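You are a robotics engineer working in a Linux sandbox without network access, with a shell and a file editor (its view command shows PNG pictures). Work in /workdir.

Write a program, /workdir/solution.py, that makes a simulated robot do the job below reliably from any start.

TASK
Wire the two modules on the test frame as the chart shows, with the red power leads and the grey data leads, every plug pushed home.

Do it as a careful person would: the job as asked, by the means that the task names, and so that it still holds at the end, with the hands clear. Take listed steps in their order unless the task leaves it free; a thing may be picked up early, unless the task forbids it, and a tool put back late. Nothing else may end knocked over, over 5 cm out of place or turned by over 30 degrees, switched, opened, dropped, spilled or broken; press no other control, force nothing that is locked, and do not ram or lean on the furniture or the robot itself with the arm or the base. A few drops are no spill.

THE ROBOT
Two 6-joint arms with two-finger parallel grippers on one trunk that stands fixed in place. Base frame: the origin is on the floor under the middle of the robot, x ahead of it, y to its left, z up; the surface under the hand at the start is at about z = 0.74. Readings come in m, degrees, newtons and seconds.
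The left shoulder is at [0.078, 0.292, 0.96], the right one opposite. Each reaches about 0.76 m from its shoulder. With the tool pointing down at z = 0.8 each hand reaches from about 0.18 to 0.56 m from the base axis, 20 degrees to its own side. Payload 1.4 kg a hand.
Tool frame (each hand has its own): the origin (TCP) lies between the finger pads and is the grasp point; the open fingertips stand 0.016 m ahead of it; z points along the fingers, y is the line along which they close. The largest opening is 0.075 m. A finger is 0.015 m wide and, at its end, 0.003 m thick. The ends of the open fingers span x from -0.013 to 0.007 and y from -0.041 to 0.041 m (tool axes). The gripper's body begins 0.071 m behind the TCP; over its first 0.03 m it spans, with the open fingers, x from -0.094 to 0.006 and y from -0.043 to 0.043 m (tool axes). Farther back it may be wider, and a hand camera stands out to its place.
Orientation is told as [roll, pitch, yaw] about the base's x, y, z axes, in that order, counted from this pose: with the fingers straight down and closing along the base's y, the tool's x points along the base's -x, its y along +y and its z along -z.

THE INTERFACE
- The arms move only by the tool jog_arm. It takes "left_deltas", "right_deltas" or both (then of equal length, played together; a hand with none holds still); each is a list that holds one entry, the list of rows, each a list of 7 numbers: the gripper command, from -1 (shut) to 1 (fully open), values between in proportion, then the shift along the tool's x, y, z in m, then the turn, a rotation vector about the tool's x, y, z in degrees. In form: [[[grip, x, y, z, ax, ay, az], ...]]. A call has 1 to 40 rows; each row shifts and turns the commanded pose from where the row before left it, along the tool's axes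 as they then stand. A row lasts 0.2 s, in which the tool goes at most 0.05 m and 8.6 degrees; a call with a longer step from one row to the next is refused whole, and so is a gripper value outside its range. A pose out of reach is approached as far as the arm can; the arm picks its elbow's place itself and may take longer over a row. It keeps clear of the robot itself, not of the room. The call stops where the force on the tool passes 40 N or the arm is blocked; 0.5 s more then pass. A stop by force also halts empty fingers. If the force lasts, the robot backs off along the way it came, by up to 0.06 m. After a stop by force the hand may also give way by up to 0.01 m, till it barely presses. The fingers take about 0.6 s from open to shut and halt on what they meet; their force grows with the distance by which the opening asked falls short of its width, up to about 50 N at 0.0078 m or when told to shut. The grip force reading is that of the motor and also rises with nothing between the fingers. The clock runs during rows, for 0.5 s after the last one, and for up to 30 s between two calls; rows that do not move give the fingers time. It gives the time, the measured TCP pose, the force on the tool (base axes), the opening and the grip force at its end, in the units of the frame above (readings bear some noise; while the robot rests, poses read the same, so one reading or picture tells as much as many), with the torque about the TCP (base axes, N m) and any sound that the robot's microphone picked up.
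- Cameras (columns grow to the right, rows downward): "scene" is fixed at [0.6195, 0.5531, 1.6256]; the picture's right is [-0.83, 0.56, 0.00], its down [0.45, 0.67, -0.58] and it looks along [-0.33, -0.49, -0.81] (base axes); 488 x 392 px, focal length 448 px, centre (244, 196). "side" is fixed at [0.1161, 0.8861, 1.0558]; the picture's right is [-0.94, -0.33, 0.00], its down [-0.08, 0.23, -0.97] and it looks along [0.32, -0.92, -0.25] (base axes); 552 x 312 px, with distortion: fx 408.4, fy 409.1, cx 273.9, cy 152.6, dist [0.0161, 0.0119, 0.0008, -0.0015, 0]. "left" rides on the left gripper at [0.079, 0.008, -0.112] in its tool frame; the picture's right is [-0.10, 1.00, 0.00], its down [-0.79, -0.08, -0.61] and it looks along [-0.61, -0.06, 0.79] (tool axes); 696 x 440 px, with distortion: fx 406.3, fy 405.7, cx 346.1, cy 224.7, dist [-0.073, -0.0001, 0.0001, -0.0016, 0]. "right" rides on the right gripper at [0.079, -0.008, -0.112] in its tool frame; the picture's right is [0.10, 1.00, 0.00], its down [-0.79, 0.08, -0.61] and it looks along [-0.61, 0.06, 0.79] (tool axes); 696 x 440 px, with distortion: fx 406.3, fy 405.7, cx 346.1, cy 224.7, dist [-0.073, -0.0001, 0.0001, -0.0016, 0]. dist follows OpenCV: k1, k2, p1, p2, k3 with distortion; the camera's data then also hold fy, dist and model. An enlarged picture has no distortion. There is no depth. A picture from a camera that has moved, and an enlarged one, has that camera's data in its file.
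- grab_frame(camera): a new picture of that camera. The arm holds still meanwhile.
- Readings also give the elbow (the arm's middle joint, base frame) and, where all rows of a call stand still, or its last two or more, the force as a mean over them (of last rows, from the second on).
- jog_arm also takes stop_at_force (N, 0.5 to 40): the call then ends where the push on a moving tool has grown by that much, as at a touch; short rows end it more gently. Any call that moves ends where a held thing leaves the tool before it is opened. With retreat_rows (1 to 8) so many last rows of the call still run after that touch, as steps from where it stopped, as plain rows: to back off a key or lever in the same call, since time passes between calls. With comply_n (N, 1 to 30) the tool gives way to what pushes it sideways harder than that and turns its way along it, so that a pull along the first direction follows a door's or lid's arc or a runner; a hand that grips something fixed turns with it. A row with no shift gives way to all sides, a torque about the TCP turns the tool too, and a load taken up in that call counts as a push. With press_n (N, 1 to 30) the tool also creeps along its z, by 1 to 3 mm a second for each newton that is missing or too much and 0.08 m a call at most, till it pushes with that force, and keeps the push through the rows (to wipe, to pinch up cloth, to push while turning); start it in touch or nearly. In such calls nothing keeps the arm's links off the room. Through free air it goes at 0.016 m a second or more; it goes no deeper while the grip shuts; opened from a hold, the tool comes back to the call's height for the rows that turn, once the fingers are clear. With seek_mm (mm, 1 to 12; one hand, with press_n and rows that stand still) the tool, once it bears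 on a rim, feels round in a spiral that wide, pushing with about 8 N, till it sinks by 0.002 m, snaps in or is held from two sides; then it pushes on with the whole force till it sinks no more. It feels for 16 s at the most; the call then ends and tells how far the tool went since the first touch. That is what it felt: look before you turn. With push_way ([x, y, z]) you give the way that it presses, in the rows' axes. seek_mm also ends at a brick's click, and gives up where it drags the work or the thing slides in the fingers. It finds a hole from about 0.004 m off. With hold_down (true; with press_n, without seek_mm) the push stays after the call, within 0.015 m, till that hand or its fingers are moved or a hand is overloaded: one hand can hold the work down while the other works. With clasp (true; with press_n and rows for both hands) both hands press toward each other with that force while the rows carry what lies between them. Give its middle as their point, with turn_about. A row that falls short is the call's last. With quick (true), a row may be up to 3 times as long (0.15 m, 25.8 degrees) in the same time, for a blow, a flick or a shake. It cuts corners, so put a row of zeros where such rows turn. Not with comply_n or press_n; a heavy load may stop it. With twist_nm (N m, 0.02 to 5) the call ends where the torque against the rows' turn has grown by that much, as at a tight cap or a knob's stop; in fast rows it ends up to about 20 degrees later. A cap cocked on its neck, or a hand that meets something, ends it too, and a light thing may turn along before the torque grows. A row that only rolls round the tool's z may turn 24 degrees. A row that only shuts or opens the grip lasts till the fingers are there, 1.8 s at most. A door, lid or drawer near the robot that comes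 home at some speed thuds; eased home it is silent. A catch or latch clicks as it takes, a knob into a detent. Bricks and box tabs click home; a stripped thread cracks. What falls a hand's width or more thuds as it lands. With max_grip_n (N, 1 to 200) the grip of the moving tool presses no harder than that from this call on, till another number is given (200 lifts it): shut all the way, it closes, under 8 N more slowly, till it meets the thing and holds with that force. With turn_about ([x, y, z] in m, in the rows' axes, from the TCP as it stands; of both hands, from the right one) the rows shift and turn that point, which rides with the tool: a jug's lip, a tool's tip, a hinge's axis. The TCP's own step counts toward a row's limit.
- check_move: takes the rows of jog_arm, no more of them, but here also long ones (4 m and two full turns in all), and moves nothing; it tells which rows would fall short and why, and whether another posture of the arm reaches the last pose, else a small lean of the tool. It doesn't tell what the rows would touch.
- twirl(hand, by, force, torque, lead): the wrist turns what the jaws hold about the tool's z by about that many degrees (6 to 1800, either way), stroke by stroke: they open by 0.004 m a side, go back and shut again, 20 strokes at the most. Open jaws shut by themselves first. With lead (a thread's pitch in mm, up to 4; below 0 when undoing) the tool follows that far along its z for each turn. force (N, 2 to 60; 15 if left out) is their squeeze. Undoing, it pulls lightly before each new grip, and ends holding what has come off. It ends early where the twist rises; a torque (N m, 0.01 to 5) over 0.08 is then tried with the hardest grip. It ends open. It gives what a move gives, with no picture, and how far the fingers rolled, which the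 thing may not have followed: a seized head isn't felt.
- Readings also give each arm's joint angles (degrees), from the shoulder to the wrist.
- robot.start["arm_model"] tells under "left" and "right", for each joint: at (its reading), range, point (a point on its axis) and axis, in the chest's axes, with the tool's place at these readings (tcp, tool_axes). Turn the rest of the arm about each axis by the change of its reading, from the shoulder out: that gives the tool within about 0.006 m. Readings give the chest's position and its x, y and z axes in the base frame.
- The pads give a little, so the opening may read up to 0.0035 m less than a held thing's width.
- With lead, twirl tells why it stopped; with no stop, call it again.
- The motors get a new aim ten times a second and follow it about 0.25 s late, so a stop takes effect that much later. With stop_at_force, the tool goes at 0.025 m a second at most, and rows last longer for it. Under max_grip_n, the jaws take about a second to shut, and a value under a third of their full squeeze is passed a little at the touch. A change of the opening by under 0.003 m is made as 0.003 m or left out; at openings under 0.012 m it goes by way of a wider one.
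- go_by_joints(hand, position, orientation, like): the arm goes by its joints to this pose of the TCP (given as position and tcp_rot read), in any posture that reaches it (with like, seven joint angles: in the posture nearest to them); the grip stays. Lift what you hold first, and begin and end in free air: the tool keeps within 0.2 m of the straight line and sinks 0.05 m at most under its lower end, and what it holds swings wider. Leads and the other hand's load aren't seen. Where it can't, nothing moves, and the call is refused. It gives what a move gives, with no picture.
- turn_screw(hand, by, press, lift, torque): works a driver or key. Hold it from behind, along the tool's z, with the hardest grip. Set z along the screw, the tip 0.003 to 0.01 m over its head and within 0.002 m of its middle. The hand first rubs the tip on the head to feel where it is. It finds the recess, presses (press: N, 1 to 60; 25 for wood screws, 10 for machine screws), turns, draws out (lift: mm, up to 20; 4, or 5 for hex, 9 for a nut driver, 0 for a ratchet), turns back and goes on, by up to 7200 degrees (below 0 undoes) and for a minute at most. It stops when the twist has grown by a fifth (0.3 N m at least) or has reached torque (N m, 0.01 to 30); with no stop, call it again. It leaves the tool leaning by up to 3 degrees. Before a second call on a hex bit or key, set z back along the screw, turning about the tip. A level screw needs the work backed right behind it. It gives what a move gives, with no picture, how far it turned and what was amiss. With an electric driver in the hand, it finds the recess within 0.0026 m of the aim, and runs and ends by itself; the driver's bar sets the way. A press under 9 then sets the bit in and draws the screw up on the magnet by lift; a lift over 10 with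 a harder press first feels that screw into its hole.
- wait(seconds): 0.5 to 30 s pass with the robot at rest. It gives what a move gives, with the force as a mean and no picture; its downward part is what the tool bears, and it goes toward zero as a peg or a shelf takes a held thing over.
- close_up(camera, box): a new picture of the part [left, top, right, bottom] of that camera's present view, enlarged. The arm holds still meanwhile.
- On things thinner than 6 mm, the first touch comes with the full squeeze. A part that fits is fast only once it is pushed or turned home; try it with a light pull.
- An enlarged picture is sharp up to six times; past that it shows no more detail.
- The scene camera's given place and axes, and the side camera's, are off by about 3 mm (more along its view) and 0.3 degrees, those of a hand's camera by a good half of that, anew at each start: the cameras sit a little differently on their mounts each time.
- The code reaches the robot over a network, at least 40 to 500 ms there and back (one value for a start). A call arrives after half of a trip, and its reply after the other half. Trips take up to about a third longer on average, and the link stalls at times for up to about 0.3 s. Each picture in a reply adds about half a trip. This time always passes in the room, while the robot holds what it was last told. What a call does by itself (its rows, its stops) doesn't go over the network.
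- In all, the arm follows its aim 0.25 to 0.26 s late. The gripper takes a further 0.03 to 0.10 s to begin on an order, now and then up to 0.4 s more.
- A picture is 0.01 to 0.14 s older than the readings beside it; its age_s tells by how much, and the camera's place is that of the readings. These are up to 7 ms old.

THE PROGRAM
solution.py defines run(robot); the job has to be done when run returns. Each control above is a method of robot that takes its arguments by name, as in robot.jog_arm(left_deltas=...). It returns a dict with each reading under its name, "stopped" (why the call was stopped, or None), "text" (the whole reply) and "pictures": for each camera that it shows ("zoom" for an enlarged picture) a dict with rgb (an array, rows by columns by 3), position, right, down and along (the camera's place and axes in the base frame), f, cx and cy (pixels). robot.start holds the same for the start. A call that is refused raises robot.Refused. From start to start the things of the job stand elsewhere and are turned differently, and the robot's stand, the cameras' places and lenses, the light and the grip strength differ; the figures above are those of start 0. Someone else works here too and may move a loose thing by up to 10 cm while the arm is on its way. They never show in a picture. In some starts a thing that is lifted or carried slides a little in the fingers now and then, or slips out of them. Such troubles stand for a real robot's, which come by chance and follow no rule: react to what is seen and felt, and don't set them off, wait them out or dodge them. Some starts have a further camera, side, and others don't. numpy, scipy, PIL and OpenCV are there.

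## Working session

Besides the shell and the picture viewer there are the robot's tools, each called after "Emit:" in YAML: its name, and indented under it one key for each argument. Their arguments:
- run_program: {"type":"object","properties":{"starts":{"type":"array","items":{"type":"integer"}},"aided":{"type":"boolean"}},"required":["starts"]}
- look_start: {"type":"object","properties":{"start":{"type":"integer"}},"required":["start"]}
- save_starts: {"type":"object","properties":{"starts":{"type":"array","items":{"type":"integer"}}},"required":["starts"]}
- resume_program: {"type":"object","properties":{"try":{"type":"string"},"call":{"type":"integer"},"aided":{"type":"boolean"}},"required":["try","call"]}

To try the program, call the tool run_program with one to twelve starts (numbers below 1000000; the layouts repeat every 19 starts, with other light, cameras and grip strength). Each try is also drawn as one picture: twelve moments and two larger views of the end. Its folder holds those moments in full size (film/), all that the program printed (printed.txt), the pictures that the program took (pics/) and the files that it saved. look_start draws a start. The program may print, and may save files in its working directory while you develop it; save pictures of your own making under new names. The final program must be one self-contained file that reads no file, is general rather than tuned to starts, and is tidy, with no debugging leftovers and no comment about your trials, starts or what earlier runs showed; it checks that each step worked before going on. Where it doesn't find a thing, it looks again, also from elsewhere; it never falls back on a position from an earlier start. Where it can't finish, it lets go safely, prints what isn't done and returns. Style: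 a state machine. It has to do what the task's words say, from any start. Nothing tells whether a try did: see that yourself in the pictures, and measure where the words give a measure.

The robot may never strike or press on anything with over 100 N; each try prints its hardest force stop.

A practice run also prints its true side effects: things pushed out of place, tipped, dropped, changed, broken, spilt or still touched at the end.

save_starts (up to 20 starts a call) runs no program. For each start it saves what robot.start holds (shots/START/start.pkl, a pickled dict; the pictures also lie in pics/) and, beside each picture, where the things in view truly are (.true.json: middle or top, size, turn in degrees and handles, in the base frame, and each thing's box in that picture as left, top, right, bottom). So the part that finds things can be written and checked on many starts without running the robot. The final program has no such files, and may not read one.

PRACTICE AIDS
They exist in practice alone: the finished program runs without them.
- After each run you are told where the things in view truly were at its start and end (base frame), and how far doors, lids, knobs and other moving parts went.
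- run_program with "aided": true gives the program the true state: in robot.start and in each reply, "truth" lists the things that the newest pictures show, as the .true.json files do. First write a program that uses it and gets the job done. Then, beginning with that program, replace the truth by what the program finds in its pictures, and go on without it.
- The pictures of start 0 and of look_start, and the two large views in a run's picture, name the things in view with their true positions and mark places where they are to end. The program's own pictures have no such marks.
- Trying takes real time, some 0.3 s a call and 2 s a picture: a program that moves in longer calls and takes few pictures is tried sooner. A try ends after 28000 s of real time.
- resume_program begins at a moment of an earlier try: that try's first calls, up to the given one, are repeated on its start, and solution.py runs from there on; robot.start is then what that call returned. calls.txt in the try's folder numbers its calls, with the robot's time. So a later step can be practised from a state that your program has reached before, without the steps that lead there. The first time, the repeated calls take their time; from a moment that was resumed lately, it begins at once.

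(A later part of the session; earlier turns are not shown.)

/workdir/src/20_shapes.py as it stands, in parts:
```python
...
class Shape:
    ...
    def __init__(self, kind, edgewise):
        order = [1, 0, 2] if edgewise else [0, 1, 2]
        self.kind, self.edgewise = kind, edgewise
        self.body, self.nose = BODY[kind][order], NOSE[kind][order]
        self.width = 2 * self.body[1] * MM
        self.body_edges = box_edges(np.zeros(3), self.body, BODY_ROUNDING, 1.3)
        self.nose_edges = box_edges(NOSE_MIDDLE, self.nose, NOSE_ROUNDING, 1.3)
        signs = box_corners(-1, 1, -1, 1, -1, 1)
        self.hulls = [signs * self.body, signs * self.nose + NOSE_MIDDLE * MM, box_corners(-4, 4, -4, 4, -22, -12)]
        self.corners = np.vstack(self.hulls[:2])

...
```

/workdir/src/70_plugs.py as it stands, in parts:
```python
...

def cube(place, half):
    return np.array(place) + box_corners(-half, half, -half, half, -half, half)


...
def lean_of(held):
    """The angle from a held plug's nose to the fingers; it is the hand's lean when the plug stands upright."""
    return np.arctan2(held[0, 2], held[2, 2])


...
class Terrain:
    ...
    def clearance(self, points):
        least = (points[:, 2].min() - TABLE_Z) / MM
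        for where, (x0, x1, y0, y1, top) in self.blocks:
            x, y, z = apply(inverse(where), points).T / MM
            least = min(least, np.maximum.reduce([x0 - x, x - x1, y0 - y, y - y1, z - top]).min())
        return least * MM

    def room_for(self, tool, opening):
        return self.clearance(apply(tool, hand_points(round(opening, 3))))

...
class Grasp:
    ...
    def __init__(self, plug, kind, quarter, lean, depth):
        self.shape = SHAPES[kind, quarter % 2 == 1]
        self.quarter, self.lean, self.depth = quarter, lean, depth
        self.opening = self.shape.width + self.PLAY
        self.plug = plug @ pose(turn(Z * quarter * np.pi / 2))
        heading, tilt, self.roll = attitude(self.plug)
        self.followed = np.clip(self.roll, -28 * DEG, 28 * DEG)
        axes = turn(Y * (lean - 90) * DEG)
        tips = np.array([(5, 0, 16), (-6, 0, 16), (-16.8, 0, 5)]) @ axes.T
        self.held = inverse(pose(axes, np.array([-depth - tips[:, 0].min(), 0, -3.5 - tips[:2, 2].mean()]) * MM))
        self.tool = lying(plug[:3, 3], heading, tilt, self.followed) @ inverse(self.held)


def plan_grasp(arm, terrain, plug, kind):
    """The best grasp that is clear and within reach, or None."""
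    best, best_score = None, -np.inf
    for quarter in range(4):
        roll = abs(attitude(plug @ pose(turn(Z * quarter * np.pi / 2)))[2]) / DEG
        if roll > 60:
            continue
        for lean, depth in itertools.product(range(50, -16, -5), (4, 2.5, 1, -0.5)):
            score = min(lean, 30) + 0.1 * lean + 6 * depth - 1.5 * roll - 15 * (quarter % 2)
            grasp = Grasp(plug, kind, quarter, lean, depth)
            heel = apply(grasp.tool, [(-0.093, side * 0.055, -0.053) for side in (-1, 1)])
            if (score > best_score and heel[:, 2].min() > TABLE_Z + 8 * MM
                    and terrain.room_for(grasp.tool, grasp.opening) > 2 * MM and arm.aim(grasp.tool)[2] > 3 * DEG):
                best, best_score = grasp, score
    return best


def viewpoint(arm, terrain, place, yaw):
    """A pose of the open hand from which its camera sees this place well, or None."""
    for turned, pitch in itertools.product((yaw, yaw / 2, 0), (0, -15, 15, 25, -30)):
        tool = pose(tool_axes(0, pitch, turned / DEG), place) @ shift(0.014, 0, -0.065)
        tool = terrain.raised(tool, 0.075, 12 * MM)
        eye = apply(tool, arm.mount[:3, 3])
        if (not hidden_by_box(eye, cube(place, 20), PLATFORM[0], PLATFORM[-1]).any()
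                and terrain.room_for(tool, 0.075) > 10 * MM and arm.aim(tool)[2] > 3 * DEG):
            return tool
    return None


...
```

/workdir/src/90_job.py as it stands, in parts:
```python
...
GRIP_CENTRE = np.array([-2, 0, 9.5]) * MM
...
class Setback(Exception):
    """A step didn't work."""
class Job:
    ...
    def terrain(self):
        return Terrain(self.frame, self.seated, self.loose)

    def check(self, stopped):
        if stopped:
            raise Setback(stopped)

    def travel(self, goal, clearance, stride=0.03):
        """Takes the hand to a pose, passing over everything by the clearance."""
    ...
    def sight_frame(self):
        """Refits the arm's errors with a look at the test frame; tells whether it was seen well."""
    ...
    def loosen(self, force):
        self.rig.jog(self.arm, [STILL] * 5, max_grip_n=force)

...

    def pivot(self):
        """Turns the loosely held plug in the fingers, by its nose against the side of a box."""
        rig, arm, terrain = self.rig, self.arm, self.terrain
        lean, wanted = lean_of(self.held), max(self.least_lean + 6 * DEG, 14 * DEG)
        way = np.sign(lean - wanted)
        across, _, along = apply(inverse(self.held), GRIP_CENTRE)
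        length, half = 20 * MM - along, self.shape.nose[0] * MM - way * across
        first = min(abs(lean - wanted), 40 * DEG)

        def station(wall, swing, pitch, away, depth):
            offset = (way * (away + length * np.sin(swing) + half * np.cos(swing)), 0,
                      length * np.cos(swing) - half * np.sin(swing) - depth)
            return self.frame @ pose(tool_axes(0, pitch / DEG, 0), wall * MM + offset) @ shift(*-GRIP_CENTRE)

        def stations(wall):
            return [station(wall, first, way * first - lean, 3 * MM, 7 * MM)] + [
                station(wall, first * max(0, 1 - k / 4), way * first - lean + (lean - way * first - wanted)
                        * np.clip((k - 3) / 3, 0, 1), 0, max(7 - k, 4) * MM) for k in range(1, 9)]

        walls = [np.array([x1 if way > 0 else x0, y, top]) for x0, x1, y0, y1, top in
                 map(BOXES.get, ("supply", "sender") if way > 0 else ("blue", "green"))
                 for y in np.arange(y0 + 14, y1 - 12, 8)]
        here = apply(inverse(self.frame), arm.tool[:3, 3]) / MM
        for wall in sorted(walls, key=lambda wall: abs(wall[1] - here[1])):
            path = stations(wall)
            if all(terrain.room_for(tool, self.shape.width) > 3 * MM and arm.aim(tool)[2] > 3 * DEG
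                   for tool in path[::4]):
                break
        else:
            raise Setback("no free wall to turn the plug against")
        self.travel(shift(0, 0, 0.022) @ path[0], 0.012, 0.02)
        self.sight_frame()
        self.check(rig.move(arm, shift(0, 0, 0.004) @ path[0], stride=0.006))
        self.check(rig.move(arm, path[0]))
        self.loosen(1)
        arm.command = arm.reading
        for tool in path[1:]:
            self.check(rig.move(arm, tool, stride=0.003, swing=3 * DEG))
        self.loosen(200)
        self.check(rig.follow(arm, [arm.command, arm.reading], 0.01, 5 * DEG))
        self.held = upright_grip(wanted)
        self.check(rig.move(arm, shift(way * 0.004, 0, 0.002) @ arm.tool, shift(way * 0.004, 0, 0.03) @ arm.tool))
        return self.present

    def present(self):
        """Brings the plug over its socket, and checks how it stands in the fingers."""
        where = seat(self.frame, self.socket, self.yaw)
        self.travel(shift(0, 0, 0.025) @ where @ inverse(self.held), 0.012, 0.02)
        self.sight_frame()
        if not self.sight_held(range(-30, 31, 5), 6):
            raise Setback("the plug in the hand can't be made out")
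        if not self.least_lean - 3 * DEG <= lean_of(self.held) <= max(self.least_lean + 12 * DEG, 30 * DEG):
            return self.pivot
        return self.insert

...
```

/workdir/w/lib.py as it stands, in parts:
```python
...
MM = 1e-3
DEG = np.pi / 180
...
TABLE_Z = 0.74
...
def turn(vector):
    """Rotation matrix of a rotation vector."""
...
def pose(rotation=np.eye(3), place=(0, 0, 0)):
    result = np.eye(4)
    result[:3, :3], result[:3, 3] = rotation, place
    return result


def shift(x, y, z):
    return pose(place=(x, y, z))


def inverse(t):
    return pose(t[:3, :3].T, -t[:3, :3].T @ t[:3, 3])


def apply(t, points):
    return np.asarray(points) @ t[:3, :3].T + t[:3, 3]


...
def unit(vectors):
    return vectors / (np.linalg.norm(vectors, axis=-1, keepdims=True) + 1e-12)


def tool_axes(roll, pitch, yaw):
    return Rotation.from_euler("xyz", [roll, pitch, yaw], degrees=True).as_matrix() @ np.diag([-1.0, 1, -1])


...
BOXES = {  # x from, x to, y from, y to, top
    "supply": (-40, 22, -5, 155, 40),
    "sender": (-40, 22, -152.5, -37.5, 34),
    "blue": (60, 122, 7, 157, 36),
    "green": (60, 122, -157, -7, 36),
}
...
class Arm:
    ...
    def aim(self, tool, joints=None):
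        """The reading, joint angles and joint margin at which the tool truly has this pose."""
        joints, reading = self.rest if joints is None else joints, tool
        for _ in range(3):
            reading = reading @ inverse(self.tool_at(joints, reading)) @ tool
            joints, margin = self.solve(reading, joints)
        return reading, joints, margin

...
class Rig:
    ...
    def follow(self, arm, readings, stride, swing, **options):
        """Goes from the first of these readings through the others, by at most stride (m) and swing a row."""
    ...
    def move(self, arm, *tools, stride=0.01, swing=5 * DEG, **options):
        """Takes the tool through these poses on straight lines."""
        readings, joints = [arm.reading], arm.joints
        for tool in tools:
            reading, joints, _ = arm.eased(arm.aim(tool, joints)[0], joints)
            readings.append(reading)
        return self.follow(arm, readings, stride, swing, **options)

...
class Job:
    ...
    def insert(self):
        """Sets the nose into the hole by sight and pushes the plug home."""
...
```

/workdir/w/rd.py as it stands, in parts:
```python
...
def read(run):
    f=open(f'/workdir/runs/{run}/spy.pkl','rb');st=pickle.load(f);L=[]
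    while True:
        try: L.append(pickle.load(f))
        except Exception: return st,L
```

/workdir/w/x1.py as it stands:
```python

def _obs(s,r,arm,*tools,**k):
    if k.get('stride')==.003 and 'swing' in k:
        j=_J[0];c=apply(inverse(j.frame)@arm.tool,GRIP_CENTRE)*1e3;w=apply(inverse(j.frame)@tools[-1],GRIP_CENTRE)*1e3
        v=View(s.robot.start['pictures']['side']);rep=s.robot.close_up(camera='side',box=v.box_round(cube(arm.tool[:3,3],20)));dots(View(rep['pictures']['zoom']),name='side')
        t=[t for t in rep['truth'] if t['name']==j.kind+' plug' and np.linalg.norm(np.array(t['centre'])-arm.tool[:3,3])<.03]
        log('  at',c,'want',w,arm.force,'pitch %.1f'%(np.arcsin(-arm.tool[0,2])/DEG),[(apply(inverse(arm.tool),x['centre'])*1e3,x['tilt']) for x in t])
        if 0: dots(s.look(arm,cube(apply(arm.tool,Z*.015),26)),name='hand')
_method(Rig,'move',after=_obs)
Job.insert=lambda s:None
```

```bash
cd /workdir && cat > w/side.py <<'E'
import cv2,numpy as np,sys,glob
ims=[cv2.imread(f) for f in sorted(glob.glob(sys.argv[1]+'/v*_side.jpg'))][:16]
ims=[cv2.resize(np.clip(i[100:300,170:350]*1.5,0,255).astype(np.uint8),None,fx=1.7,fy=1.7,interpolation=cv2.INTER_CUBIC) for i in ims]
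while len(ims)%4: ims.append(ims[0]*0)
cv2.imwrite('w/a.png',np.vstack([np.hstack(ims[k:k+4]) for k in range(0,len(ims),4)]))
E
r=$(ls -d runs/* | tail -1); cat $r/log.txt; python3 w/side.py $r
```

```text
[35] inspect right 
[37]   plug 0 [ 246.4 -153.8  744.8] [-153.5    2.2   -0. ] 0.86 106 0.5s
[37]   plug 1 [ 246.3 -153.8  744.9] [-153.5    2.    -0. ] 0.85 104 0.1s
[37]   grasp (0, 20, 2.5, 0) 0.0s
[37] take right 
[39]   plug 2 [ 246.1 -155.   745.1] [-153.7    1.2   -0.2] 0.90 105 0.2s
[39]   grasp (0, 20, 2.5, 0) 0.0s
[41]   jog {'stop_at_force': 10} [ 0.3 -0.5  1.5] 37.8  
[42]   jog {'max_grip_n': 200} [-0.6 -1.   1.8] 25.2  
[44]   plug 3 [ 246.8 -154.2  768.2] [-153.3   -0.1   -0.2] 0.99 87 0.2s
[44]   held lean 71.1 [ 0.6 -0.  14.3] open 25.2
[44] assign right 
[44] pivot right green OUT
[46]   frame 4 [-0.2 -0.1 -0.1  1.1 -1.1 -0.6] 0.85 133
[49]   jog {'max_grip_n': 1} [ 3.2  3.5 -1.6] 25.8  
[51]   at [  36.5 -138.    49.9] want [  33.4 -138.5   49.2] [ 0.7 -1.  -0.8] pitch -32.0 [(array([-1.7,  1.8, 15.1]), 38)]
[53]   at [  33.  -137.3   52.7] want [  29.5 -138.5   51.8] [ 3.1  0.8 -1.4] pitch -32.2 [(array([-3.1,  1.1, 15.7]), 31)]
[55]   at [  27.3 -138.    55.4] want [  25.4 -138.5   53.8] [ 4.1  1.8 -1.6] pitch -31.6 [(array([-4.2,  1.8, 17.2]), 19)]
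[57]   at [  25.5 -137.7   55.8] want [  21.3 -138.5   54. ] [ 0.7 -1.1  0.6] pitch -26.7 [(array([-6.7,  1.4, 17.3]), 17)]
[59]   at [  19.2 -138.    52.4] want [  21.3 -138.5   54. ] [-0.7 -2.   2.4] pitch -19.2 [(array([-12.8,   1.9,  21.1]), 16)]
[61]   at [  20.4 -138.7   52.9] want [  21.3 -138.5   54. ] [ 0.9 -0.5  2.4] pitch -13.5 [(array([-12.6,   2.5,  20.1]), 19)]
[63]   at [  20.9 -138.2   53.2] want [  21.3 -138.5   54. ] [5.2 2.2 1.8] pitch -13.9 [(array([-11.9,   1.9,  20.4]), 19)]
[65]   at [  21.1 -139.1   53.3] want [  21.3 -138.5   54. ] [ 3.3  2.3 -0.6] pitch -13.8 [(array([-11.7,   2.8,  20.5]), 19)]
[66]   jog {'max_grip_n': 200} [ 1.   0.5 -0.3] 25.0  
[68] present right green OUT
[70]   frame 13 [-0.1 -0.1 -0.1  1.1 -0.5 -0.2] 0.92 85
[71]   plug 14 [463.  -92.1 814.9] [180.   44.4  -0.3] 0.76 65 0.3s
[71]   held lean 59.7 [ 2.6 -0.5  9.8] open 25.0
[71] pivot right green OUT
[73]   frame 15 [-0.  -0.   0.1 -0.4  0.7  0.3] 0.84 123
[76]   jog {'max_grip_n': 1} [-4.1 -1.7  1. ] 25.8  
[78]   at [  41.3 -130.3   46.2] want [  38.4 -130.5   46.3] [ 4.2  3.2 -2.2] pitch -20.0 [(array([-11.3,   1. ,  21.6]), 13)]
[80]   at [  35.  -129.2   49.1] want [  35.  -130.5   49.9] [ 1.9  0.7 -0.6] pitch -20.0 [(array([-10.7,   1.9,  21.3]), 13)]
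[82]   at [  32.1 -130.7   53.3] want [  31.2 -130.5   52.8] [ 2.2  2.1 -0.8] pitch -19.9 [(array([-10.6,   1.5,  21.5]), 14)]
[84]   at [  27.1 -131.    55.7] want [  27.1 -130.5   54.1] [ 2.  -0.2 -0.3] pitch -17.9 [(array([-11.1,   1.8,  20.5]), 15)]
[86]   at [  26.9 -129.8   54.4] want [  27.1 -130.5   54.1] [-3.8 -2.1 -0.6] pitch -15.7 [(array([-10.7,   3.5,  20.6]), 18)]
[88]   at [  27.  -130.6   53.7] want [  27.1 -130.5   54.1] [-2.7 -1.2  0.6] pitch -14.4 [(array([-10.7,   3.4,  20.8]), 19)]
[90]   at [  26.7 -130.5   53.8] want [  27.1 -130.5   54.1] [-4.7 -3.9  1.1] pitch -13.6 [(array([-11.2,   3.3,  20.7]), 20)]
[92]   at [  26.4 -130.6   53.5] want [  27.1 -130.5   54.1] [ 3.   1.9 -0.6] pitch -14.1 [(array([-10.4,   2.3,  20.4]), 19)]
[93]   jog {'max_grip_n': 200} [-0.2  0.   0.6] 25.0  
[95] present right green OUT
[97]   frame 24 [-0.1 -0.1 -0.2  1.2 -0.8 -0.5] 0.95 88
[98]   plug 25 [471.7 -93.1 817.4] [179.1  75.   -1.2] 0.76 61 0.3s
[98]   held lean 29.2 [-3.9  0.2 10.4] open 25.0
```

View /workdir/w/a.png

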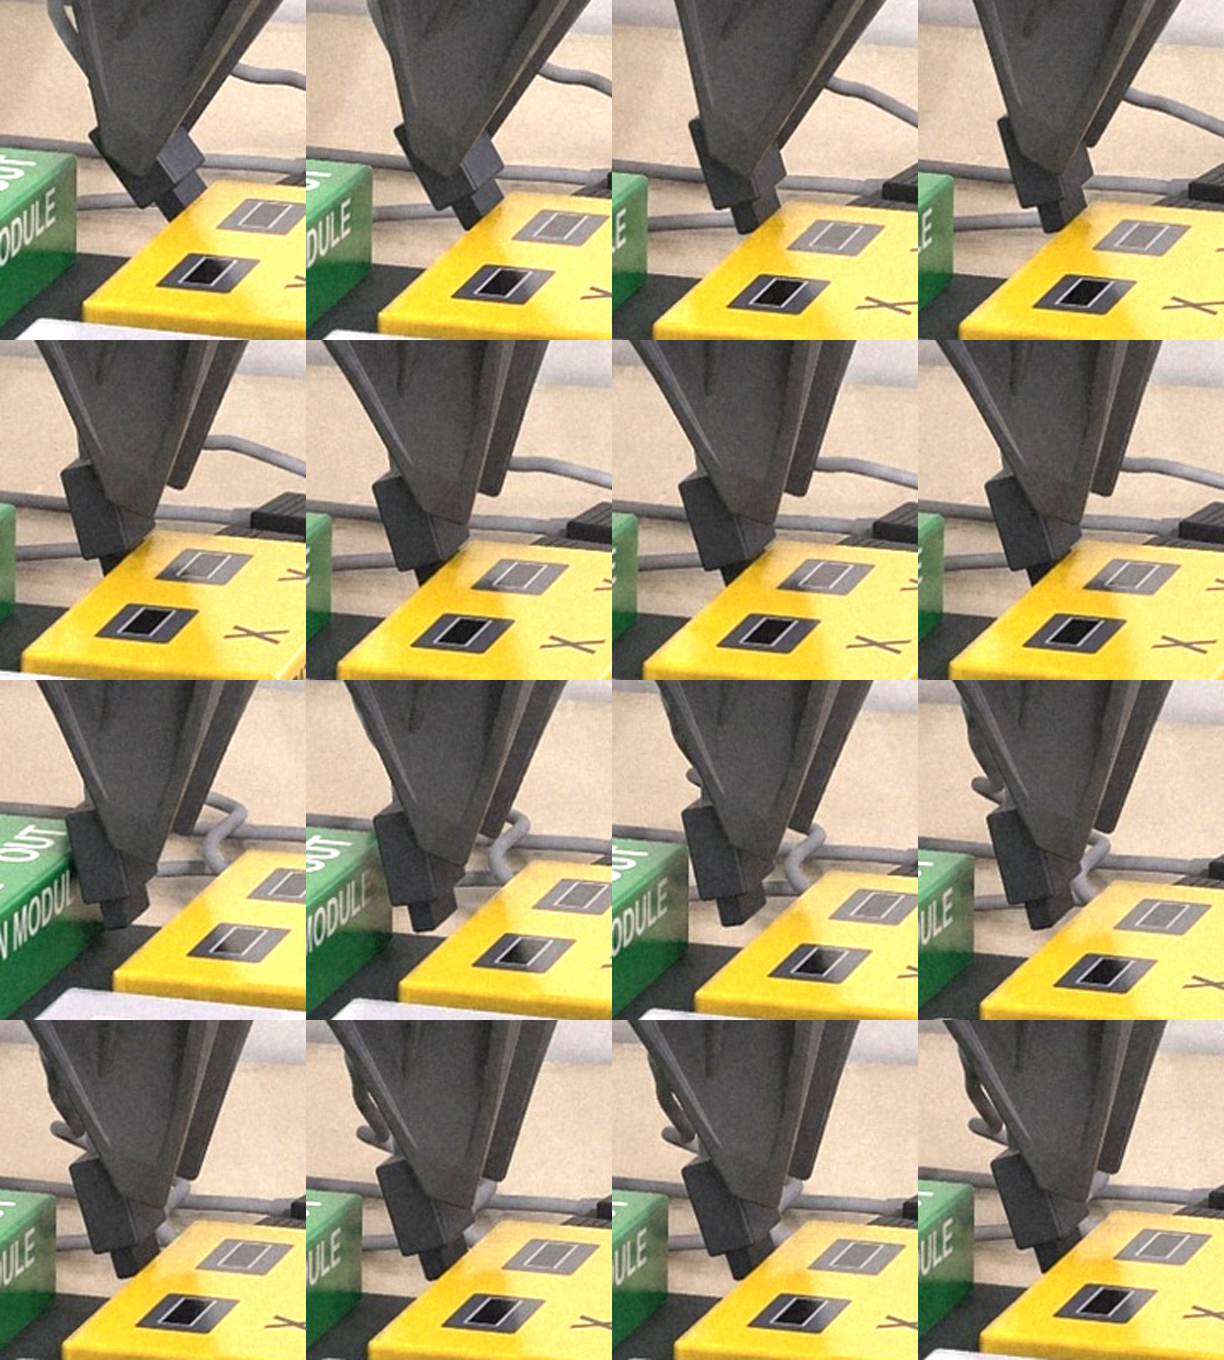

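```bash
cd /workdir && sed -i 's/self.loosen(1)/self.loosen(PIVOT_GRIP)/; s/^GRIP_CENTRE = .*/GRIP_CENTRE = np.array([-4, 0, 9.5]) * MM\nPIVOT_GRIP = 6/' src/90_job.py && sed -i 's/^Job.insert=.*/Job.present=lambda s:None/' w/x1.py && EXTRA=w/x1.py w/b 026_start0 44
```

```text
(no output)
```

Emit:
resume_program:
  try: "026_start0"
  call: 44
  aided: true

```text
start 0: the program ran to its end; ended at 101 s after 25 calls; force stops 0; side effects: tw grey1 a is still touched; picture: runs/027_start0/film.png
truly, at the start (base frame, m): red power lead middle [0.411, 0.375, 0.743]; power plug middle [0.296, 0.388, 0.746], turned -86.0 degrees; power plug middle [0.299, 0.346, 0.746], turned -86.0 degrees; red power lead middle [0.39, 0.228, 0.743]; power plug middle [0.293, 0.249, 0.746], turned -116.0 degrees; power plug middle [0.274, 0.212, 0.746], turned -116.0 degrees; grey data lead middle [0.495, -0.204, 0.743]; data plug middle [0.387, -0.182, 0.746], turned -99.0 degrees; data plug middle [0.381, -0.223, 0.746], turned -99.0 degrees; grey data lead middle [0.336, -0.208, 0.744]; data plug middle [0.247, -0.153, 0.746], turned -64.0 degrees; data plug middle [0.266, -0.19, 0.746], turned -64.0 degrees; wiring chart middle [0.71, -0.032, 0.873], turned -102.0 degrees
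truly, at the end (base frame, m): red power lead middle [0.411, 0.375, 0.743]; power plug middle [0.296, 0.388, 0.746], turned -86.0 degrees; power plug middle [0.299, 0.346, 0.746], turned -86.0 degrees; red power lead middle [0.39, 0.228, 0.743]; power plug middle [0.293, 0.249, 0.746], turned -116.0 degrees; power plug middle [0.274, 0.212, 0.746], turned -116.0 degrees; grey data lead middle [0.495, -0.204, 0.743]; data plug middle [0.387, -0.182, 0.746], turned -99.0 degrees; data plug middle [0.381, -0.223, 0.746], turned -99.0 degrees; grey data lead middle [0.385, -0.183, 0.781]; data plug middle [0.393, -0.098, 0.818], turned -90.0 degrees; data plug middle [0.265, -0.187, 0.746], turned -51.0 degrees; wiring chart middle [0.71, -0.032, 0.873], turned -102.0 degrees; relay middle [0.355, 0.545, 0.752], turned -89.0 degrees; fuse middle [0.275, 0.595, 0.752], turned -87.0 degrees; fuse middle [0.275, 0.65, 0.752], turned -91.0 degrees
```

```bash
cd /workdir && r=$(ls -d runs/* | tail -1); cat $r/log.txt; python3 w/side.py $r
```

```text
[44] pivot right green OUT
[46]   frame 0 [-0.1 -0.1 -0.2  1.7 -1.5  0.1] 0.87 137
[49]   jog {'max_grip_n': 6} [-1.2 -1.1  0.5] 25.6  
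[51]   at [  38.1 -137.9   50.8] want [  34.9 -138.5   50.5] [ 3.9  0.8 -1.3] pitch -32.0 [(array([-1.9,  0.6, 15. ]), 39)]
[53]   at [  35.3 -136.9   56.1] want [  30.8 -138.5   53.4] [4.4 1.6 0.3] pitch -32.7 [(array([-2.3,  0.7, 15.7]), 36)]
[55]   at [  29.6 -137.5   57.5] want [  26.4 -138.5   55.5] [3.3 1.7 2.2] pitch -32.1 [(array([-3.3,  1.2, 15.5]), 37)]
[57]   at [  19.2 -138.3   55.8] want [  21.9 -138.5   55.9] [ 0.  -1.2  4.2] pitch -25.0 [(array([-2.9,  2.1, 14.3]), 44)]
[59]   at [  21.2 -138.3   54.4] want [  21.9 -138.5   55.9] [-2.1 -2.7  4.6] pitch -19.3 [(array([-2.5,  2. , 13.7]), 49)]
[61]   at [  14.1 -142.6   52.6] want [  21.9 -138.5   55.9] [-5.6 -3.7  0.6] pitch -11.9 [(array([-1.2,  3.5, 13.6]), 57)]
[63]   at [  20.1 -138.1   55. ] want [  21.9 -138.5   55.9] [ 0.4 -0.5 -1.3] pitch -13.5 [(array([-1. ,  1.8, 13.9]), 56)]
[65]   at [  22.6 -138.6   56.2] want [  21.9 -138.5   55.9] [ 2.1  1.9 -2.7] pitch -14.0 [(array([-0.4,  3.4, 14. ]), 55)]
[66]   jog {'max_grip_n': 200} [ 1.4  1.3 -0.8] 25.0  
```

```bash
cd /workdir && python3 - <<'E'
s=open('src/90_job.py').read()
a=s.index('    def pivot(self):');b=s.index('    def present(self):')
s=s[:a]+'''    def pivot(self):
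        """Turns the lightly held plug in the fingers, by its nose against the side of a box."""
        rig, arm = self.rig, self.arm
        plan = plan_pivot(arm, self.terrain, self.frame, self.shape, self.held, max(self.least_lean + 6 * DEG, 18 * DEG))
        if plan is None:
            raise Setback("no free wall to turn the plug against")
        path, turned = plan
        self.travel(shift(0, 0, 0.026) @ path[0], 0.012, 0.02)
        self.sight_frame()
        self.check(rig.move(arm, shift(0, 0, 0.004) @ path[0], stride=0.006))
        self.check(rig.move(arm, path[0]))
        self.loosen(PIVOT_GRIP)
        arm.command, push = arm.reading, unit((path[-1] - path[0])[:3, 3] * (1, 1, 0))
        for tool in path[1:]:
            self.check(rig.move(arm, tool, stride=0.003, swing=3 * DEG))
        for _ in range(4):
            if (path[-1] - arm.tool)[:3, 3] @ push > 1 * MM:
                self.check(rig.move(arm, path[-1], stride=0.003, swing=3 * DEG))
        self.check(rig.follow(arm, [arm.command, pose(place=-0.003 * push) @ arm.reading], 0.01, 5 * DEG))
        self.loosen(200)
        self.held = turned
        self.check(rig.move(arm, pose(place=0.002 * (Z - push)) @ arm.tool, pose(place=0.03 * Z - 0.002 * push) @ arm.tool))
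        return self.present

'''+s[b:]
s=s.replace('GRIP_CENTRE = np.array([-4, 0, 9.5]) * MM\n','')
open('src/90_job.py','w').write(s)
s=open('src/70_plugs.py').read()
s=s.replace('''def viewpoint(''','''def plan_pivot(arm, terrain, frame, shape, held, wanted):
    """Poses of the hand that turn a held plug toward the wanted lean against a box, and its pose after; or None."""
    lean = lean_of(held)
    way = np.sign(lean - wanted)
    goal = lean - way * min(abs(lean - wanted), 55 * DEG)
    pitch = min(goal + way * 5 * DEG, 38 * DEG)
    goal = max(goal, pitch - 10 * DEG)
    across, _, along = apply(inverse(held), GRIP_CENTRE)
    halves = np.array([shape.nose[0], shape.body[0]]) * MM - way * across
    lengths = np.array([20, 12]) * MM - along

    def station(wall, tilt, away=0.0):
        out = (lengths * np.sin(tilt) + halves * np.cos(tilt)).max() + away
        up = lengths[1] - 3 * MM - lengths[0] * (1 - np.cos(max(tilt, 0))) - 3 * MM * max(tilt, 0)
        return frame @ pose(tool_axes(0, -pitch / DEG, 0), wall * MM + (way * out, 0, up)) @ shift(*-GRIP_CENTRE)

    tilts = way * (np.linspace(lean, goal, 2 + int(abs(lean - goal) / (8 * DEG))) - pitch)
    walls = [np.array([x1 if way > 0 else x0, y, top]) for x0, x1, y0, y1, top in
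             map(BOXES.get, ("supply", "sender") if way > 0 else ("blue", "green"))
             for y in np.arange(y0 + 14, y1 - 12, 8)]
    here = apply(inverse(frame), arm.tool[:3, 3]) / MM
    for wall in sorted(walls, key=lambda wall: abs(wall[1] - here[1])):
        path = [station(wall, tilts[0], 3 * MM)] + [station(wall, tilt) for tilt in tilts[1:]]
        if all(terrain.room_for(tool, shape.width) > 2 * MM and arm.aim(tool)[2] > 3 * DEG for tool in (path[0], path[-1])):
            return path, shift(*GRIP_CENTRE) @ pose(turn(Y * (goal - lean))) @ shift(*-GRIP_CENTRE) @ held
    return None


def viewpoint(''')
s=s.replace('''def cube(''','''GRIP_CENTRE = np.array([-5, 0, 9.5]) * MM  # the point of the hand about which a lightly held plug turns


def cube(''',1)
open('src/70_plugs.py','w').write(s)
E
EXTRA=w/x1.py w/b 026_start0 44
```

```text
(no output)
```

Emit:
resume_program:
  try: "026_start0"
  call: 44
  aided: true

```text
start 0: the program ran to its end; ended at 100 s after 23 calls; force stops 0; side effects: tw grey1 a is still touched; tw grey1 is still touched; picture: runs/028_start0/film.png
truly, at the start (base frame, m): red power lead middle [0.411, 0.375, 0.743]; power plug middle [0.296, 0.388, 0.746], turned -86.0 degrees; power plug middle [0.299, 0.346, 0.746], turned -86.0 degrees; red power lead middle [0.39, 0.228, 0.743]; power plug middle [0.293, 0.249, 0.746], turned -116.0 degrees; power plug middle [0.274, 0.212, 0.746], turned -116.0 degrees; grey data lead middle [0.495, -0.204, 0.743]; data plug middle [0.387, -0.182, 0.746], turned -99.0 degrees; data plug middle [0.381, -0.223, 0.746], turned -99.0 degrees; grey data lead middle [0.336, -0.208, 0.744]; data plug middle [0.247, -0.153, 0.746], turned -64.0 degrees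; data plug middle [0.266, -0.19, 0.746], turned -64.0 degrees; wiring chart middle [0.71, -0.032, 0.873], turned -102.0 degrees
truly, at the end (base frame, m): red power lead middle [0.411, 0.375, 0.743]; power plug middle [0.296, 0.388, 0.746], turned -86.0 degrees; power plug middle [0.299, 0.346, 0.746], turned -86.0 degrees; red power lead middle [0.39, 0.228, 0.743]; power plug middle [0.293, 0.249, 0.746], turned -116.0 degrees; power plug middle [0.274, 0.212, 0.746], turned -116.0 degrees; grey data lead middle [0.495, -0.204, 0.743]; data plug middle [0.387, -0.182, 0.746], turned -99.0 degrees; data plug middle [0.381, -0.223, 0.746], turned -99.0 degrees; grey data lead middle [0.384, -0.18, 0.782]; data plug middle [0.403, -0.098, 0.814], turned -90.0 degrees; data plug middle [0.263, -0.187, 0.746], turned -49.0 degrees; wiring chart middle [0.71, -0.032, 0.873], turned -102.0 degrees; relay middle [0.355, 0.545, 0.752], turned -89.0 degrees; fuse middle [0.275, 0.595, 0.752], turned -87.0 degrees; fuse middle [0.275, 0.65, 0.752], turned -91.0 degrees
```

```bash
cd /workdir && r=$(ls -d runs/* | tail -1); cat $r/log.txt; python3 w/side.py $r
```

```text
[44] pivot right green OUT
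[46]   frame 0 [-0.2 -0.1 -0.2  1.9 -1.3 -0. ] 0.88 133
[49]   jog {'max_grip_n': 6} [ 1.8  1.7 -0.7] 25.6  
[51]   at [  42.1 -137.6   41.9] want [  39.6 -138.5   41.3] [ 4.7  2.8 -0.9] pitch -23.6 [(array([-1.8,  1.4, 14.6]), 47)]
[53]   at [  41.3 -136.7   44.8] want [  36.8 -138.5   43.8] [ 3.4  1.7 -0.7] pitch -24.3 [(array([-2.6,  0.5, 14.7]), 46)]
[55]   at [  39.4 -137.1   48.7] want [  33.7 -138.5   45.9] [ 7.4  2.3 -2. ] pitch -24.4 [(array([-3.4,  0.8, 15. ]), 44)]
[57]   at [  36.7 -137.4   49.7] want [  31.3 -138.5   47.6] [ 6.5  1.7 -0.3] pitch -24.5 [(array([-4.9,  1.1, 15.8]), 39)]
[59]   at [  33.1 -137.7   50.1] want [  29.  -138.5   48.9] [6.6 1.1 1.1] pitch -23.8 [(array([-6.7,  2.5, 15.8]), 32)]
[61]   at [  27.3 -137.5   50.7] want [  26.6 -138.5   49.7] [ 6.6 -0.3  0.5] pitch -23.4 [(array([-9.1,  1.2, 17.5]), 20)]
[63]   at [  24.3 -138.    50.6] want [  24.1 -138.5   49.8] [ 2.5 -0.2  1. ] pitch -22.5 [(array([-10.1,   1.8,  17.7]), 15)]
[65]   jog {'max_grip_n': 200} [ 2.5  0.7 -1.1] 25.2  
```

```bash
cd /workdir && python3 - <<'E'
s=open('src/70_plugs.py').read()
s=s.replace('''GRIP_CENTRE = np.array([-5, 0, 9.5]) * MM  # the point of the hand about which a lightly held plug turns


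''','')
s=s.replace('''    across, _, along = apply(inverse(held), GRIP_CENTRE)
''','''    across, _, along = shape.hinge
    hinge = shift(*apply(held, shape.hinge) * (1, 0, 1))
''')
s=s.replace('@ shift(*-GRIP_CENTRE)\n\n    tilts','@ inverse(hinge)\n\n    tilts')
s=s.replace('shift(*GRIP_CENTRE) @ pose(turn(Y * (goal - lean))) @ shift(*-GRIP_CENTRE) @ held','hinge @ pose(turn(Y * (goal - lean))) @ inverse(hinge) @ held')
s=s.replace('''        out = (lengths * np.sin(tilt) + halves * np.cos(tilt)).max() + away
        up = lengths[1] - 3 * MM - lengths[0] * (1 - np.cos(max(tilt, 0))) - 3 * MM * max(tilt, 0)
''','''        out = (lengths * np.sin(tilt) + halves * np.cos(tilt)).max() + away
        tilt = max(tilt, 0)
        up = lengths[0] * np.cos(tilt) - halves[0] * np.sin(tilt) - 10 * MM - 2 * MM * tilt
''')
s=s.replace('''        axes = turn(Y * (lean - 90) * DEG)
        tips = np.array([(5, 0, 16), (-6, 0, 16), (-16.8, 0, 5)]) @ axes.T
        self.held = inverse(pose(axes, np.array([-depth - tips[:, 0].min(), 0, -3.5 - tips[:2, 2].mean()]) * MM))
''','''        axes = turn(Y * (90 - lean) * DEG)
        lowest = (np.array([(5, 0, 16), (-6, 0, 16), (-16.8, 0, 5)]) * MM @ axes[:, 0]).min()
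        x = HINGE_X - (axes @ self.shape.hinge)[0]
        self.held = pose(axes, (x, 0, (lowest + depth * MM - x * axes[0, 0]) / axes[2, 0]))
''')
s=s.replace('''def cube(''','''HINGE_X = -3 * MM  # where along the hand's x a plug's hinge is put


def cube(''',1)
open('src/70_plugs.py','w').write(s)
s=open('src/20_shapes.py').read()
s=s.replace('''        self.width = 2 * self.body[1] * MM
''','''        self.width = 2 * self.body[1] * MM
        self.hinge = self.body * (1, 0, -1) * MM  # the corner about which it turns in a light grip
''')
open('src/20_shapes.py','w').write(s)
E
sed -i 's/^PIVOT_GRIP = 6/PIVOT_GRIP = 2/' src/90_job.py; sed -i 's/GRIP_CENTRE/np.array([-3,0,3])*MM/g' w/x1.py;  sed -i 's/^Job.present=.*/Job.insert=lambda s:None/' w/x1.py; EXTRA=w/x1.py w/b 023_start0 35
```

```text
(no output)
```

Emit:
resume_program:
  try: "023_start0"
  call: 35
  aided: true

```text
start 0: the program ran to its end; ended at 103 s after 35 calls; force stops 0; side effects: tw grey1 a is still touched; tw grey1 is still touched; picture: runs/029_start0/film.png
truly, at the start (base frame, m): red power lead middle [0.411, 0.375, 0.743]; power plug middle [0.296, 0.388, 0.746], turned -86.0 degrees; power plug middle [0.299, 0.346, 0.746], turned -86.0 degrees; red power lead middle [0.39, 0.228, 0.743]; power plug middle [0.293, 0.249, 0.746], turned -116.0 degrees; power plug middle [0.274, 0.212, 0.746], turned -116.0 degrees; grey data lead middle [0.495, -0.204, 0.743]; data plug middle [0.387, -0.182, 0.746], turned -99.0 degrees; data plug middle [0.381, -0.223, 0.746], turned -99.0 degrees; grey data lead middle [0.336, -0.208, 0.744]; data plug middle [0.247, -0.153, 0.746], turned -64.0 degrees; data plug middle [0.266, -0.19, 0.746], turned -64.0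 degrees; wiring chart middle [0.71, -0.032, 0.873], turned -102.0 degrees
truly, at the end (base frame, m): red power lead middle [0.411, 0.375, 0.743]; power plug middle [0.296, 0.388, 0.746], turned -86.0 degrees; power plug middle [0.299, 0.346, 0.746], turned -86.0 degrees; red power lead middle [0.39, 0.228, 0.743]; power plug middle [0.293, 0.249, 0.746], turned -116.0 degrees; power plug middle [0.274, 0.212, 0.746], turned -116.0 degrees; grey data lead middle [0.495, -0.204, 0.743]; data plug middle [0.387, -0.182, 0.746], turned -99.0 degrees; data plug middle [0.381, -0.223, 0.746], turned -99.0 degrees; grey data lead middle [0.445, -0.164, 0.776]; data plug middle [0.469, -0.088, 0.813], turned -89.0 degrees; data plug middle [0.32, -0.176, 0.746], turned -46.0 degrees; wiring chart middle [0.71, -0.032, 0.873], turned -102.0 degrees; relay middle [0.355, 0.545, 0.752], turned -89.0 degrees; fuse middle [0.275, 0.595, 0.752], turned -87.0 degrees; fuse middle [0.275, 0.65, 0.752], turned -91.0 degrees
```

```bash
cd /workdir && r=$(ls -d runs/* | tail -1); cat $r/log.txt; python3 w/side.py $r
```

```text
[35] inspect right 
[37]   plug 0 [ 246.4 -153.9  744.7] [-153.5    2.2    0.3] 0.90 110 0.4s
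[37]   plug 1 [ 246.3 -153.9  744.8] [-153.4    2.1    0.3] 0.90 111 0.1s
[37]   grasp (0, 20, 2.5, 0) 0.0s
[37] take right 
[39]   plug 2 [ 246.1 -155.2  745.2] [-153.7    0.    -0.4] 0.96 112 0.2s
[39]   grasp (0, 15, 2.5, 0) 0.0s
[41]   jog {'stop_at_force': 10} [ 0.4 -0.2  1. ] 37.8  
[42]   jog {'max_grip_n': 200} [-1.2 -1.1  0.5] 25.2  
[44]   plug 3 [ 246.6 -154.6  770.1] [-153.7   -0.5   -0. ] 0.94 90 0.2s
[44]   held lean 75.6 [ 5.6 -0.  14.6] open 25.0
[44] assign right 
[44] pivot right green OUT
[46]   frame 4 [-0.3 -0.  -0.2  1.6 -1.7 -1. ] 0.85 125
[49]   jog {'max_grip_n': 2} [ 0.8 -0.5  0.3] 25.8  
[51]   at [  40.9 -138.2   50.4] want [  38.6 -138.5   50.1] [-1.2 -2.2 -0.3] pitch -26.2 [(array([ 3.1,  1. , 16.1]), 48)]
[53]   at [  38.8 -136.8   53.8] want [  34.9 -138.5   52.7] [-0.6 -2.2 -1. ] pitch -26.5 [(array([ 1.9,  0.5, 16. ]), 44)]
[55]   at [  33.4 -138.    56.8] want [  30.8 -138.5   54.8] [ 3.9  1.5 -1. ] pitch -26.4 [(array([ 0.2,  1.6, 18. ]), 31)]
[57]   at [  30.3 -137.9   57.6] want [  27.4 -138.5   56.3] [ 4.3  0.9 -1. ] pitch -26.4 [(array([-1.4,  0.6, 19.6]), 26)]
[59]   at [  27.6 -137.8   57.9] want [  24.2 -138.5   57.2] [ 6.9  1.9 -0.4] pitch -26.3 [(array([-3.2,  0.6, 19.7]), 20)]
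[61]   at [  22.5 -138.    58.4] want [  20.9 -138.5   57.5] [ 6.2  1.4 -0.9] pitch -26.1 [(array([-5.8,  1.8, 21.6]), 11)]
[63]   at [  18.2 -138.    58.2] want [  17.6 -138.5   57.5] [4.6 1.3 0.3] pitch -25.7 [(array([-8.1,  0.8, 22.4]), 1)]
[65]   jog {'max_grip_n': 200} [-0.8 -0.8  0.3] 25.0  
[66] present right green OUT
[68]   frame 12 [-0.1 -0.1 -0.2  0.9 -0.8 -0.1] 0.91 88
[69]   plug 13 [467.6 -91.3 811.6] [180.   81.4  -0.8] 0.97 87 0.3s
[69]   held lean 29.1 [-4.  -0.  20.9] open 25.0
```

```bash
cd /workdir && python3 - <<'E'
s=open('src/70_plugs.py').read()
s=s.replace("least = (points[:, 2].min() - TABLE_Z) / MM\n","least = (points[:, 2].min() - TABLE_Z) / MM + 2\n")
s=s.replace("(4, 2.5, 1, -0.5))","(4.5, 3, 1.5, 0))")
s=s.replace("[station(wall, tilt) for tilt in tilts[1:]]","[station(wall, tilt, -1.5 * MM) for tilt in tilts[1:]]")
open('src/70_plugs.py','w').write(s)
E
w/b 023_start0 35
```

```text
(no output)
```

Emit:
resume_program:
  try: "023_start0"
  call: 35
  aided: true

```text
start 0: the program ran to its end; ended at 94 s after 21 calls; force stops 0; side effects: none; picture: runs/030_start0/film.png
truly, at the start (base frame, m): red power lead middle [0.411, 0.375, 0.743]; power plug middle [0.296, 0.388, 0.746], turned -86.0 degrees; power plug middle [0.299, 0.346, 0.746], turned -86.0 degrees; red power lead middle [0.39, 0.228, 0.743]; power plug middle [0.293, 0.249, 0.746], turned -116.0 degrees; power plug middle [0.274, 0.212, 0.746], turned -116.0 degrees; grey data lead middle [0.495, -0.204, 0.743]; data plug middle [0.387, -0.182, 0.746], turned -99.0 degrees; data plug middle [0.381, -0.223, 0.746], turned -99.0 degrees; grey data lead middle [0.336, -0.208, 0.744]; data plug middle [0.247, -0.153, 0.746], turned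 -64.0 degrees; data plug middle [0.266, -0.19, 0.746], turned -64.0 degrees; wiring chart middle [0.71, -0.032, 0.873], turned -102.0 degrees
truly, at the end (base frame, m): red power lead middle [0.411, 0.375, 0.743]; power plug middle [0.296, 0.388, 0.746], turned -86.0 degrees; power plug middle [0.299, 0.346, 0.746], turned -86.0 degrees; red power lead middle [0.39, 0.228, 0.743]; power plug middle [0.293, 0.249, 0.746], turned -116.0 degrees; power plug middle [0.274, 0.212, 0.746], turned -116.0 degrees; grey data lead middle [0.495, -0.204, 0.743]; data plug middle [0.387, -0.182, 0.746], turned -99.0 degrees; data plug middle [0.381, -0.223, 0.746], turned -99.0 degrees; grey data lead middle [0.374, -0.2, 0.754]; data plug middle [0.413, -0.092, 0.762], turned -126.0 degrees; data plug middle [0.263, -0.188, 0.746], turned -56.0 degrees; wiring chart middle [0.71, -0.032, 0.873], turned -102.0 degrees; relay middle [0.355, 0.545, 0.752], turned -89.0 degrees; fuse middle [0.275, 0.595, 0.752], turned -87.0 degrees; fuse middle [0.275, 0.65, 0.752], turned -91.0 degrees
Setback: stopped in row 3 (right hand): the held thing left the tool; the commanded pose is now the measured one
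```

```bash
cd /workdir && r=$(ls -d runs/* | tail -1); grep -v frame $r/log.txt | cut -c1-150
```

```text
[35] inspect right 
[37]   plug 0 [ 246.4 -153.9  744.7] [-153.5    2.2    0.3] 0.90 111 0.5s
[37]   plug 1 [ 246.3 -153.9  744.8] [-153.4    2.1    0.3] 0.92 113 0.1s
[37]   grasp (0, 20, 4.5, 0) 0.0s
[37] take right 
[39]   plug 2 [ 246.2 -155.   745.2] [-153.7    0.2   -0.2] 0.96 112 0.2s
[39]   grasp (0, 15, 4.5, 0) 0.0s
[41]   jog {'stop_at_force': 10} [1.8 0.6 3.7] 37.8  
[42]   jog {'max_grip_n': 200} [3.1 1.5 1.9] 25.2  
[44]   plug 3 [ 247.1 -155.3  769.4] [-153.    -0.3   -0.1] 0.92 86 0.3s
[44]   held lean 75.7 [ 4.9 -0.1 12.9] open 25.2
[44] assign right 
[44] pivot right green OUT
[49]   jog {'max_grip_n': 2} [0.7 0.  0.3] 25.8  
[55]   jog {} [-2.1 -2.1  0.6] 12.0  stopped in row 3 (right hand): the held thing left the tool; the commanded pose is now the measured one
[55] recover right green OUT
```

View /workdir/runs/030_start0/film.png

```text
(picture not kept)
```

```bash
cd /workdir && cat w/rd.py; python3 - <<'E'
import sys;sys.path.insert(0,'w')
from rd import read
import numpy as np
L=read('030_start0')
for x in L[1:]:
    n,k,r=x
    if n=='jog_arm': print(len(k['right_deltas'][0]),np.round(np.array(k['right_deltas'][0])[:,1:4].sum(0)*1e3,1),r['clock'],np.array(r['right_position'])*1e3,r['right_opening'],r['right_gripper_force'],r['right_ft_force'])
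E
```

```text
import pickle
def read(run):
    f=open(f'/workdir/runs/{run}/spy.pkl','rb');st=pickle.load(f);L=[]
    while True:
        try: L.append(pickle.load(f))
        except Exception: return st,LTraceback (most recent call last):
  File "<stdin>", line 6, in <module>
ValueError: too many values to unpack (expected 3)
```

```bash
cd /workdir && cat > w/jl.py <<'E'
import sys;sys.path.insert(0,'/workdir/w')
from rd import read
import numpy as np
np.set_printoptions(precision=1,suppress=True,linewidth=200)
st,L=read(sys.argv[1]);a,b=int(sys.argv[2]),int(sys.argv[3])
for i,(n,k,r) in enumerate(L):
    if n=='jog_arm' and a<=i+1<=b and not isinstance(r,str):
        h='right' if 'right_deltas' in k else 'left'
        print(i+1,len(k[h+'_deltas'][0]),np.array(k[h+'_deltas'][0])[:,1:4].sum(0)*1e3,r['clock'],np.array(r[h+'_position'])*1e3,r[h+'_tcp_rot'],r[h+'_opening'],r[h+'_gripper_force'],r[h+'_ft_force'],r.get('heard') or '',(r['stopped'] or '')[:50])
E
python3 w/jl.py 030_start0 1 99; python3 w/jl.py 029_start0 12 32
```

```text
1 14 [-43.4 125.2 183. ] 66.0 [ 234.  -161.2  813.2] [-2.1, 2.5, 25.6] 0.0748 0.0 [1.3, 0.0, 2.4]  
3 7 [-36.9  -0.3  23.1] 69.5 [ 259.  -151.7  782.7] [-3.4, 20.7, 26.2] 0.0378 0.1 [-2.1, -1.2, 0.8]  
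5 4 [-5.   0.6 17.7] 71.6 [ 258.7 -152.4  764.6] [-2.5, 17.8, 26.0] 0.0378 0.1 [-0.2, 0.8, 1.5]  
6 2 [0.9 1.1 3.8] 72.7 [ 256.2 -153.3  761.1] [-2.5, 17.9, 26.1] 0.0378 0.3 [1.8, 0.6, 3.7]  
7 3 [0. 0. 0.] 74.2 [ 255.5 -153.8  761.3] [-2.6, 17.6, 26.2] 0.0252 49.9 [3.1, 1.5, 1.9]  
8 3 [  7.2  -1.4 -24.1] 75.5 [ 257.5 -153.7  784.7] [-2.5, 17.3, 26.1] 0.0252 50.0 [1.0, 0.4, -1.7]  
10 14 [-152.4   10.7  -21.3] 79.7 [416.5 -98.4 811.9] [-2.6, -24.0, -0.4] 0.0252 49.6 [-0.3, 0.4, 1.6]  
12 4 [ 9.8 -0.8 21.4] 81.7 [416.9 -99.9 788.7] [-2.3, -24.5, -0.5] 0.0252 49.8 [-1.0, -0.4, 2.0]  
13 1 [2.5 0.  3.9] 82.6 [ 416.4 -100.2  784.5] [-2.4, -24.8, -0.2] 0.0252 50.4 [1.2, 0.2, 1.5]  
14 5 [0. 0. 0.] 84.3 [ 416.1 -100.8  784. ] [-2.5, -24.7, -0.3] 0.0258 5.0 [0.7, 0.0, 0.3]  
15 3 [ 5.6  0.3 -6.2] 86.1 [ 411.8 -100.1  786.7] [-2.5, -25.1, -0.1] 0.0258 4.7 [1.4, -0.3, -2.1]  
16 3 [ 5.  -0.5 -5.9] 87.4 [408.5 -99.2 791.2] [-2.6, -25.9, -0.3] 0.0258 5.0 [3.3, 0.5, -1.4]  
17 3 [ 6.5 -1.4 -4. ] 88.7 [404.2 -99.5 794. ] [-2.1, -25.4, -0.6] 0.0258 5.2 [4.1, 0.5, -2.3]  
18 3 [ 6.3 -1.1 -2.4] 90.0 [401.6 -99.6 794.4] [-2.2, -25.7, -0.3] 0.0258 4.8 [5.7, 1.7, -0.3]  
19 3 [ 6.6 -1.1 -3.2] 91.3 [397.5 -99.9 795.9] [-2.7, -25.2, -0.3] 0.0258 5.6 [1.2, -1.9, 2.9]  
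20 3 [ 6.3 -0.8 -1.7] 93.6 [ 373.  -104.8  791.1] [-3.4, -20.4, 0.7] 0.012 0.1 [-2.1, -2.1, 0.6]  stopped in row 3 (right hand): the held thing left
12 4 [ 9.7 -0.3 21.6] 81.3 [ 417.2 -100.   791.1] [-2.3, -24.4, -0.6] 0.025 49.8 [-0.5, -0.6, 1.3]  
13 1 [3.4 0.2 4.4] 82.2 [ 415.9 -100.3  785.5] [-2.4, -24.7, -0.1] 0.025 50.2 [-0.1, -0.8, 2.1]  
14 5 [0. 0. 0.] 83.9 [ 416.  -100.9  784.5] [-2.7, -24.6, 0.0] 0.0258 5.7 [0.8, -0.5, 0.3]  
15 3 [ 4.   0.4 -6.6] 85.2 [411.9 -99.8 789.1] [-2.8, -25.0, 0.1] 0.0258 5.2 [-1.2, -2.2, -0.3]  
17 3 [ 4.4 -0.6 -4.6] 86.8 [409.9 -98.4 792.5] [-2.3, -25.3, -0.6] 0.0258 5.4 [-0.6, -2.2, -1.0]  
19 3 [ 6.7 -2.2 -4.2] 88.8 [404.6 -99.7 795.5] [-2.0, -25.2, -0.6] 0.0258 4.5 [3.9, 1.5, -1.0]  
21 3 [ 5.6 -0.8 -2.2] 90.4 [401.5 -99.7 796.3] [-2.2, -25.2, -0.3] 0.0258 4.6 [4.3, 0.9, -1.0]  
23 3 [ 5.6 -0.9 -2.3] 92.0 [398.9 -99.7 796.7] [-2.8, -25.2, -0.1] 0.0258 4.9 [6.9, 1.9, -0.4]  
25 3 [ 6.2 -0.9 -2.5] 93.5 [ 393.8 -100.   797.3] [-2.7, -25.0, -0.2] 0.0258 4.9 [6.2, 1.4, -0.9]  
27 2 [ 4.8 -0.6 -1.2] 94.9 [ 389.5 -100.1  797.1] [-2.5, -24.6, -0.2] 0.0258 4.9 [4.6, 1.3, 0.3]  
29 3 [-20.9   5.3   2.7] 96.5 [ 392.4 -100.1  797.8] [-2.7, -24.9, 0.0] 0.0258 4.7 [0.1, 0.6, 0.6]  
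30 5 [0. 0. 0.] 98.2 [ 392.6 -100.   798.2] [-2.5, -24.8, -0.2] 0.025 45.8 [-0.8, -0.8, 0.3]  
31 4 [-14.9  -1.3 -26.5] 99.8 [ 393.9 -100.5  826.4] [-2.6, -24.5, -0.2] 0.025 45.7 [-0.3, 0.3, -1.2]  
32 6 [-62.9  10.6  25.5] 101.8 [461.3 -90.2 828.2] [-2.6, -19.4, 0.3] 0.025 45.7 [-3.3, -2.5, 0.0]  
```

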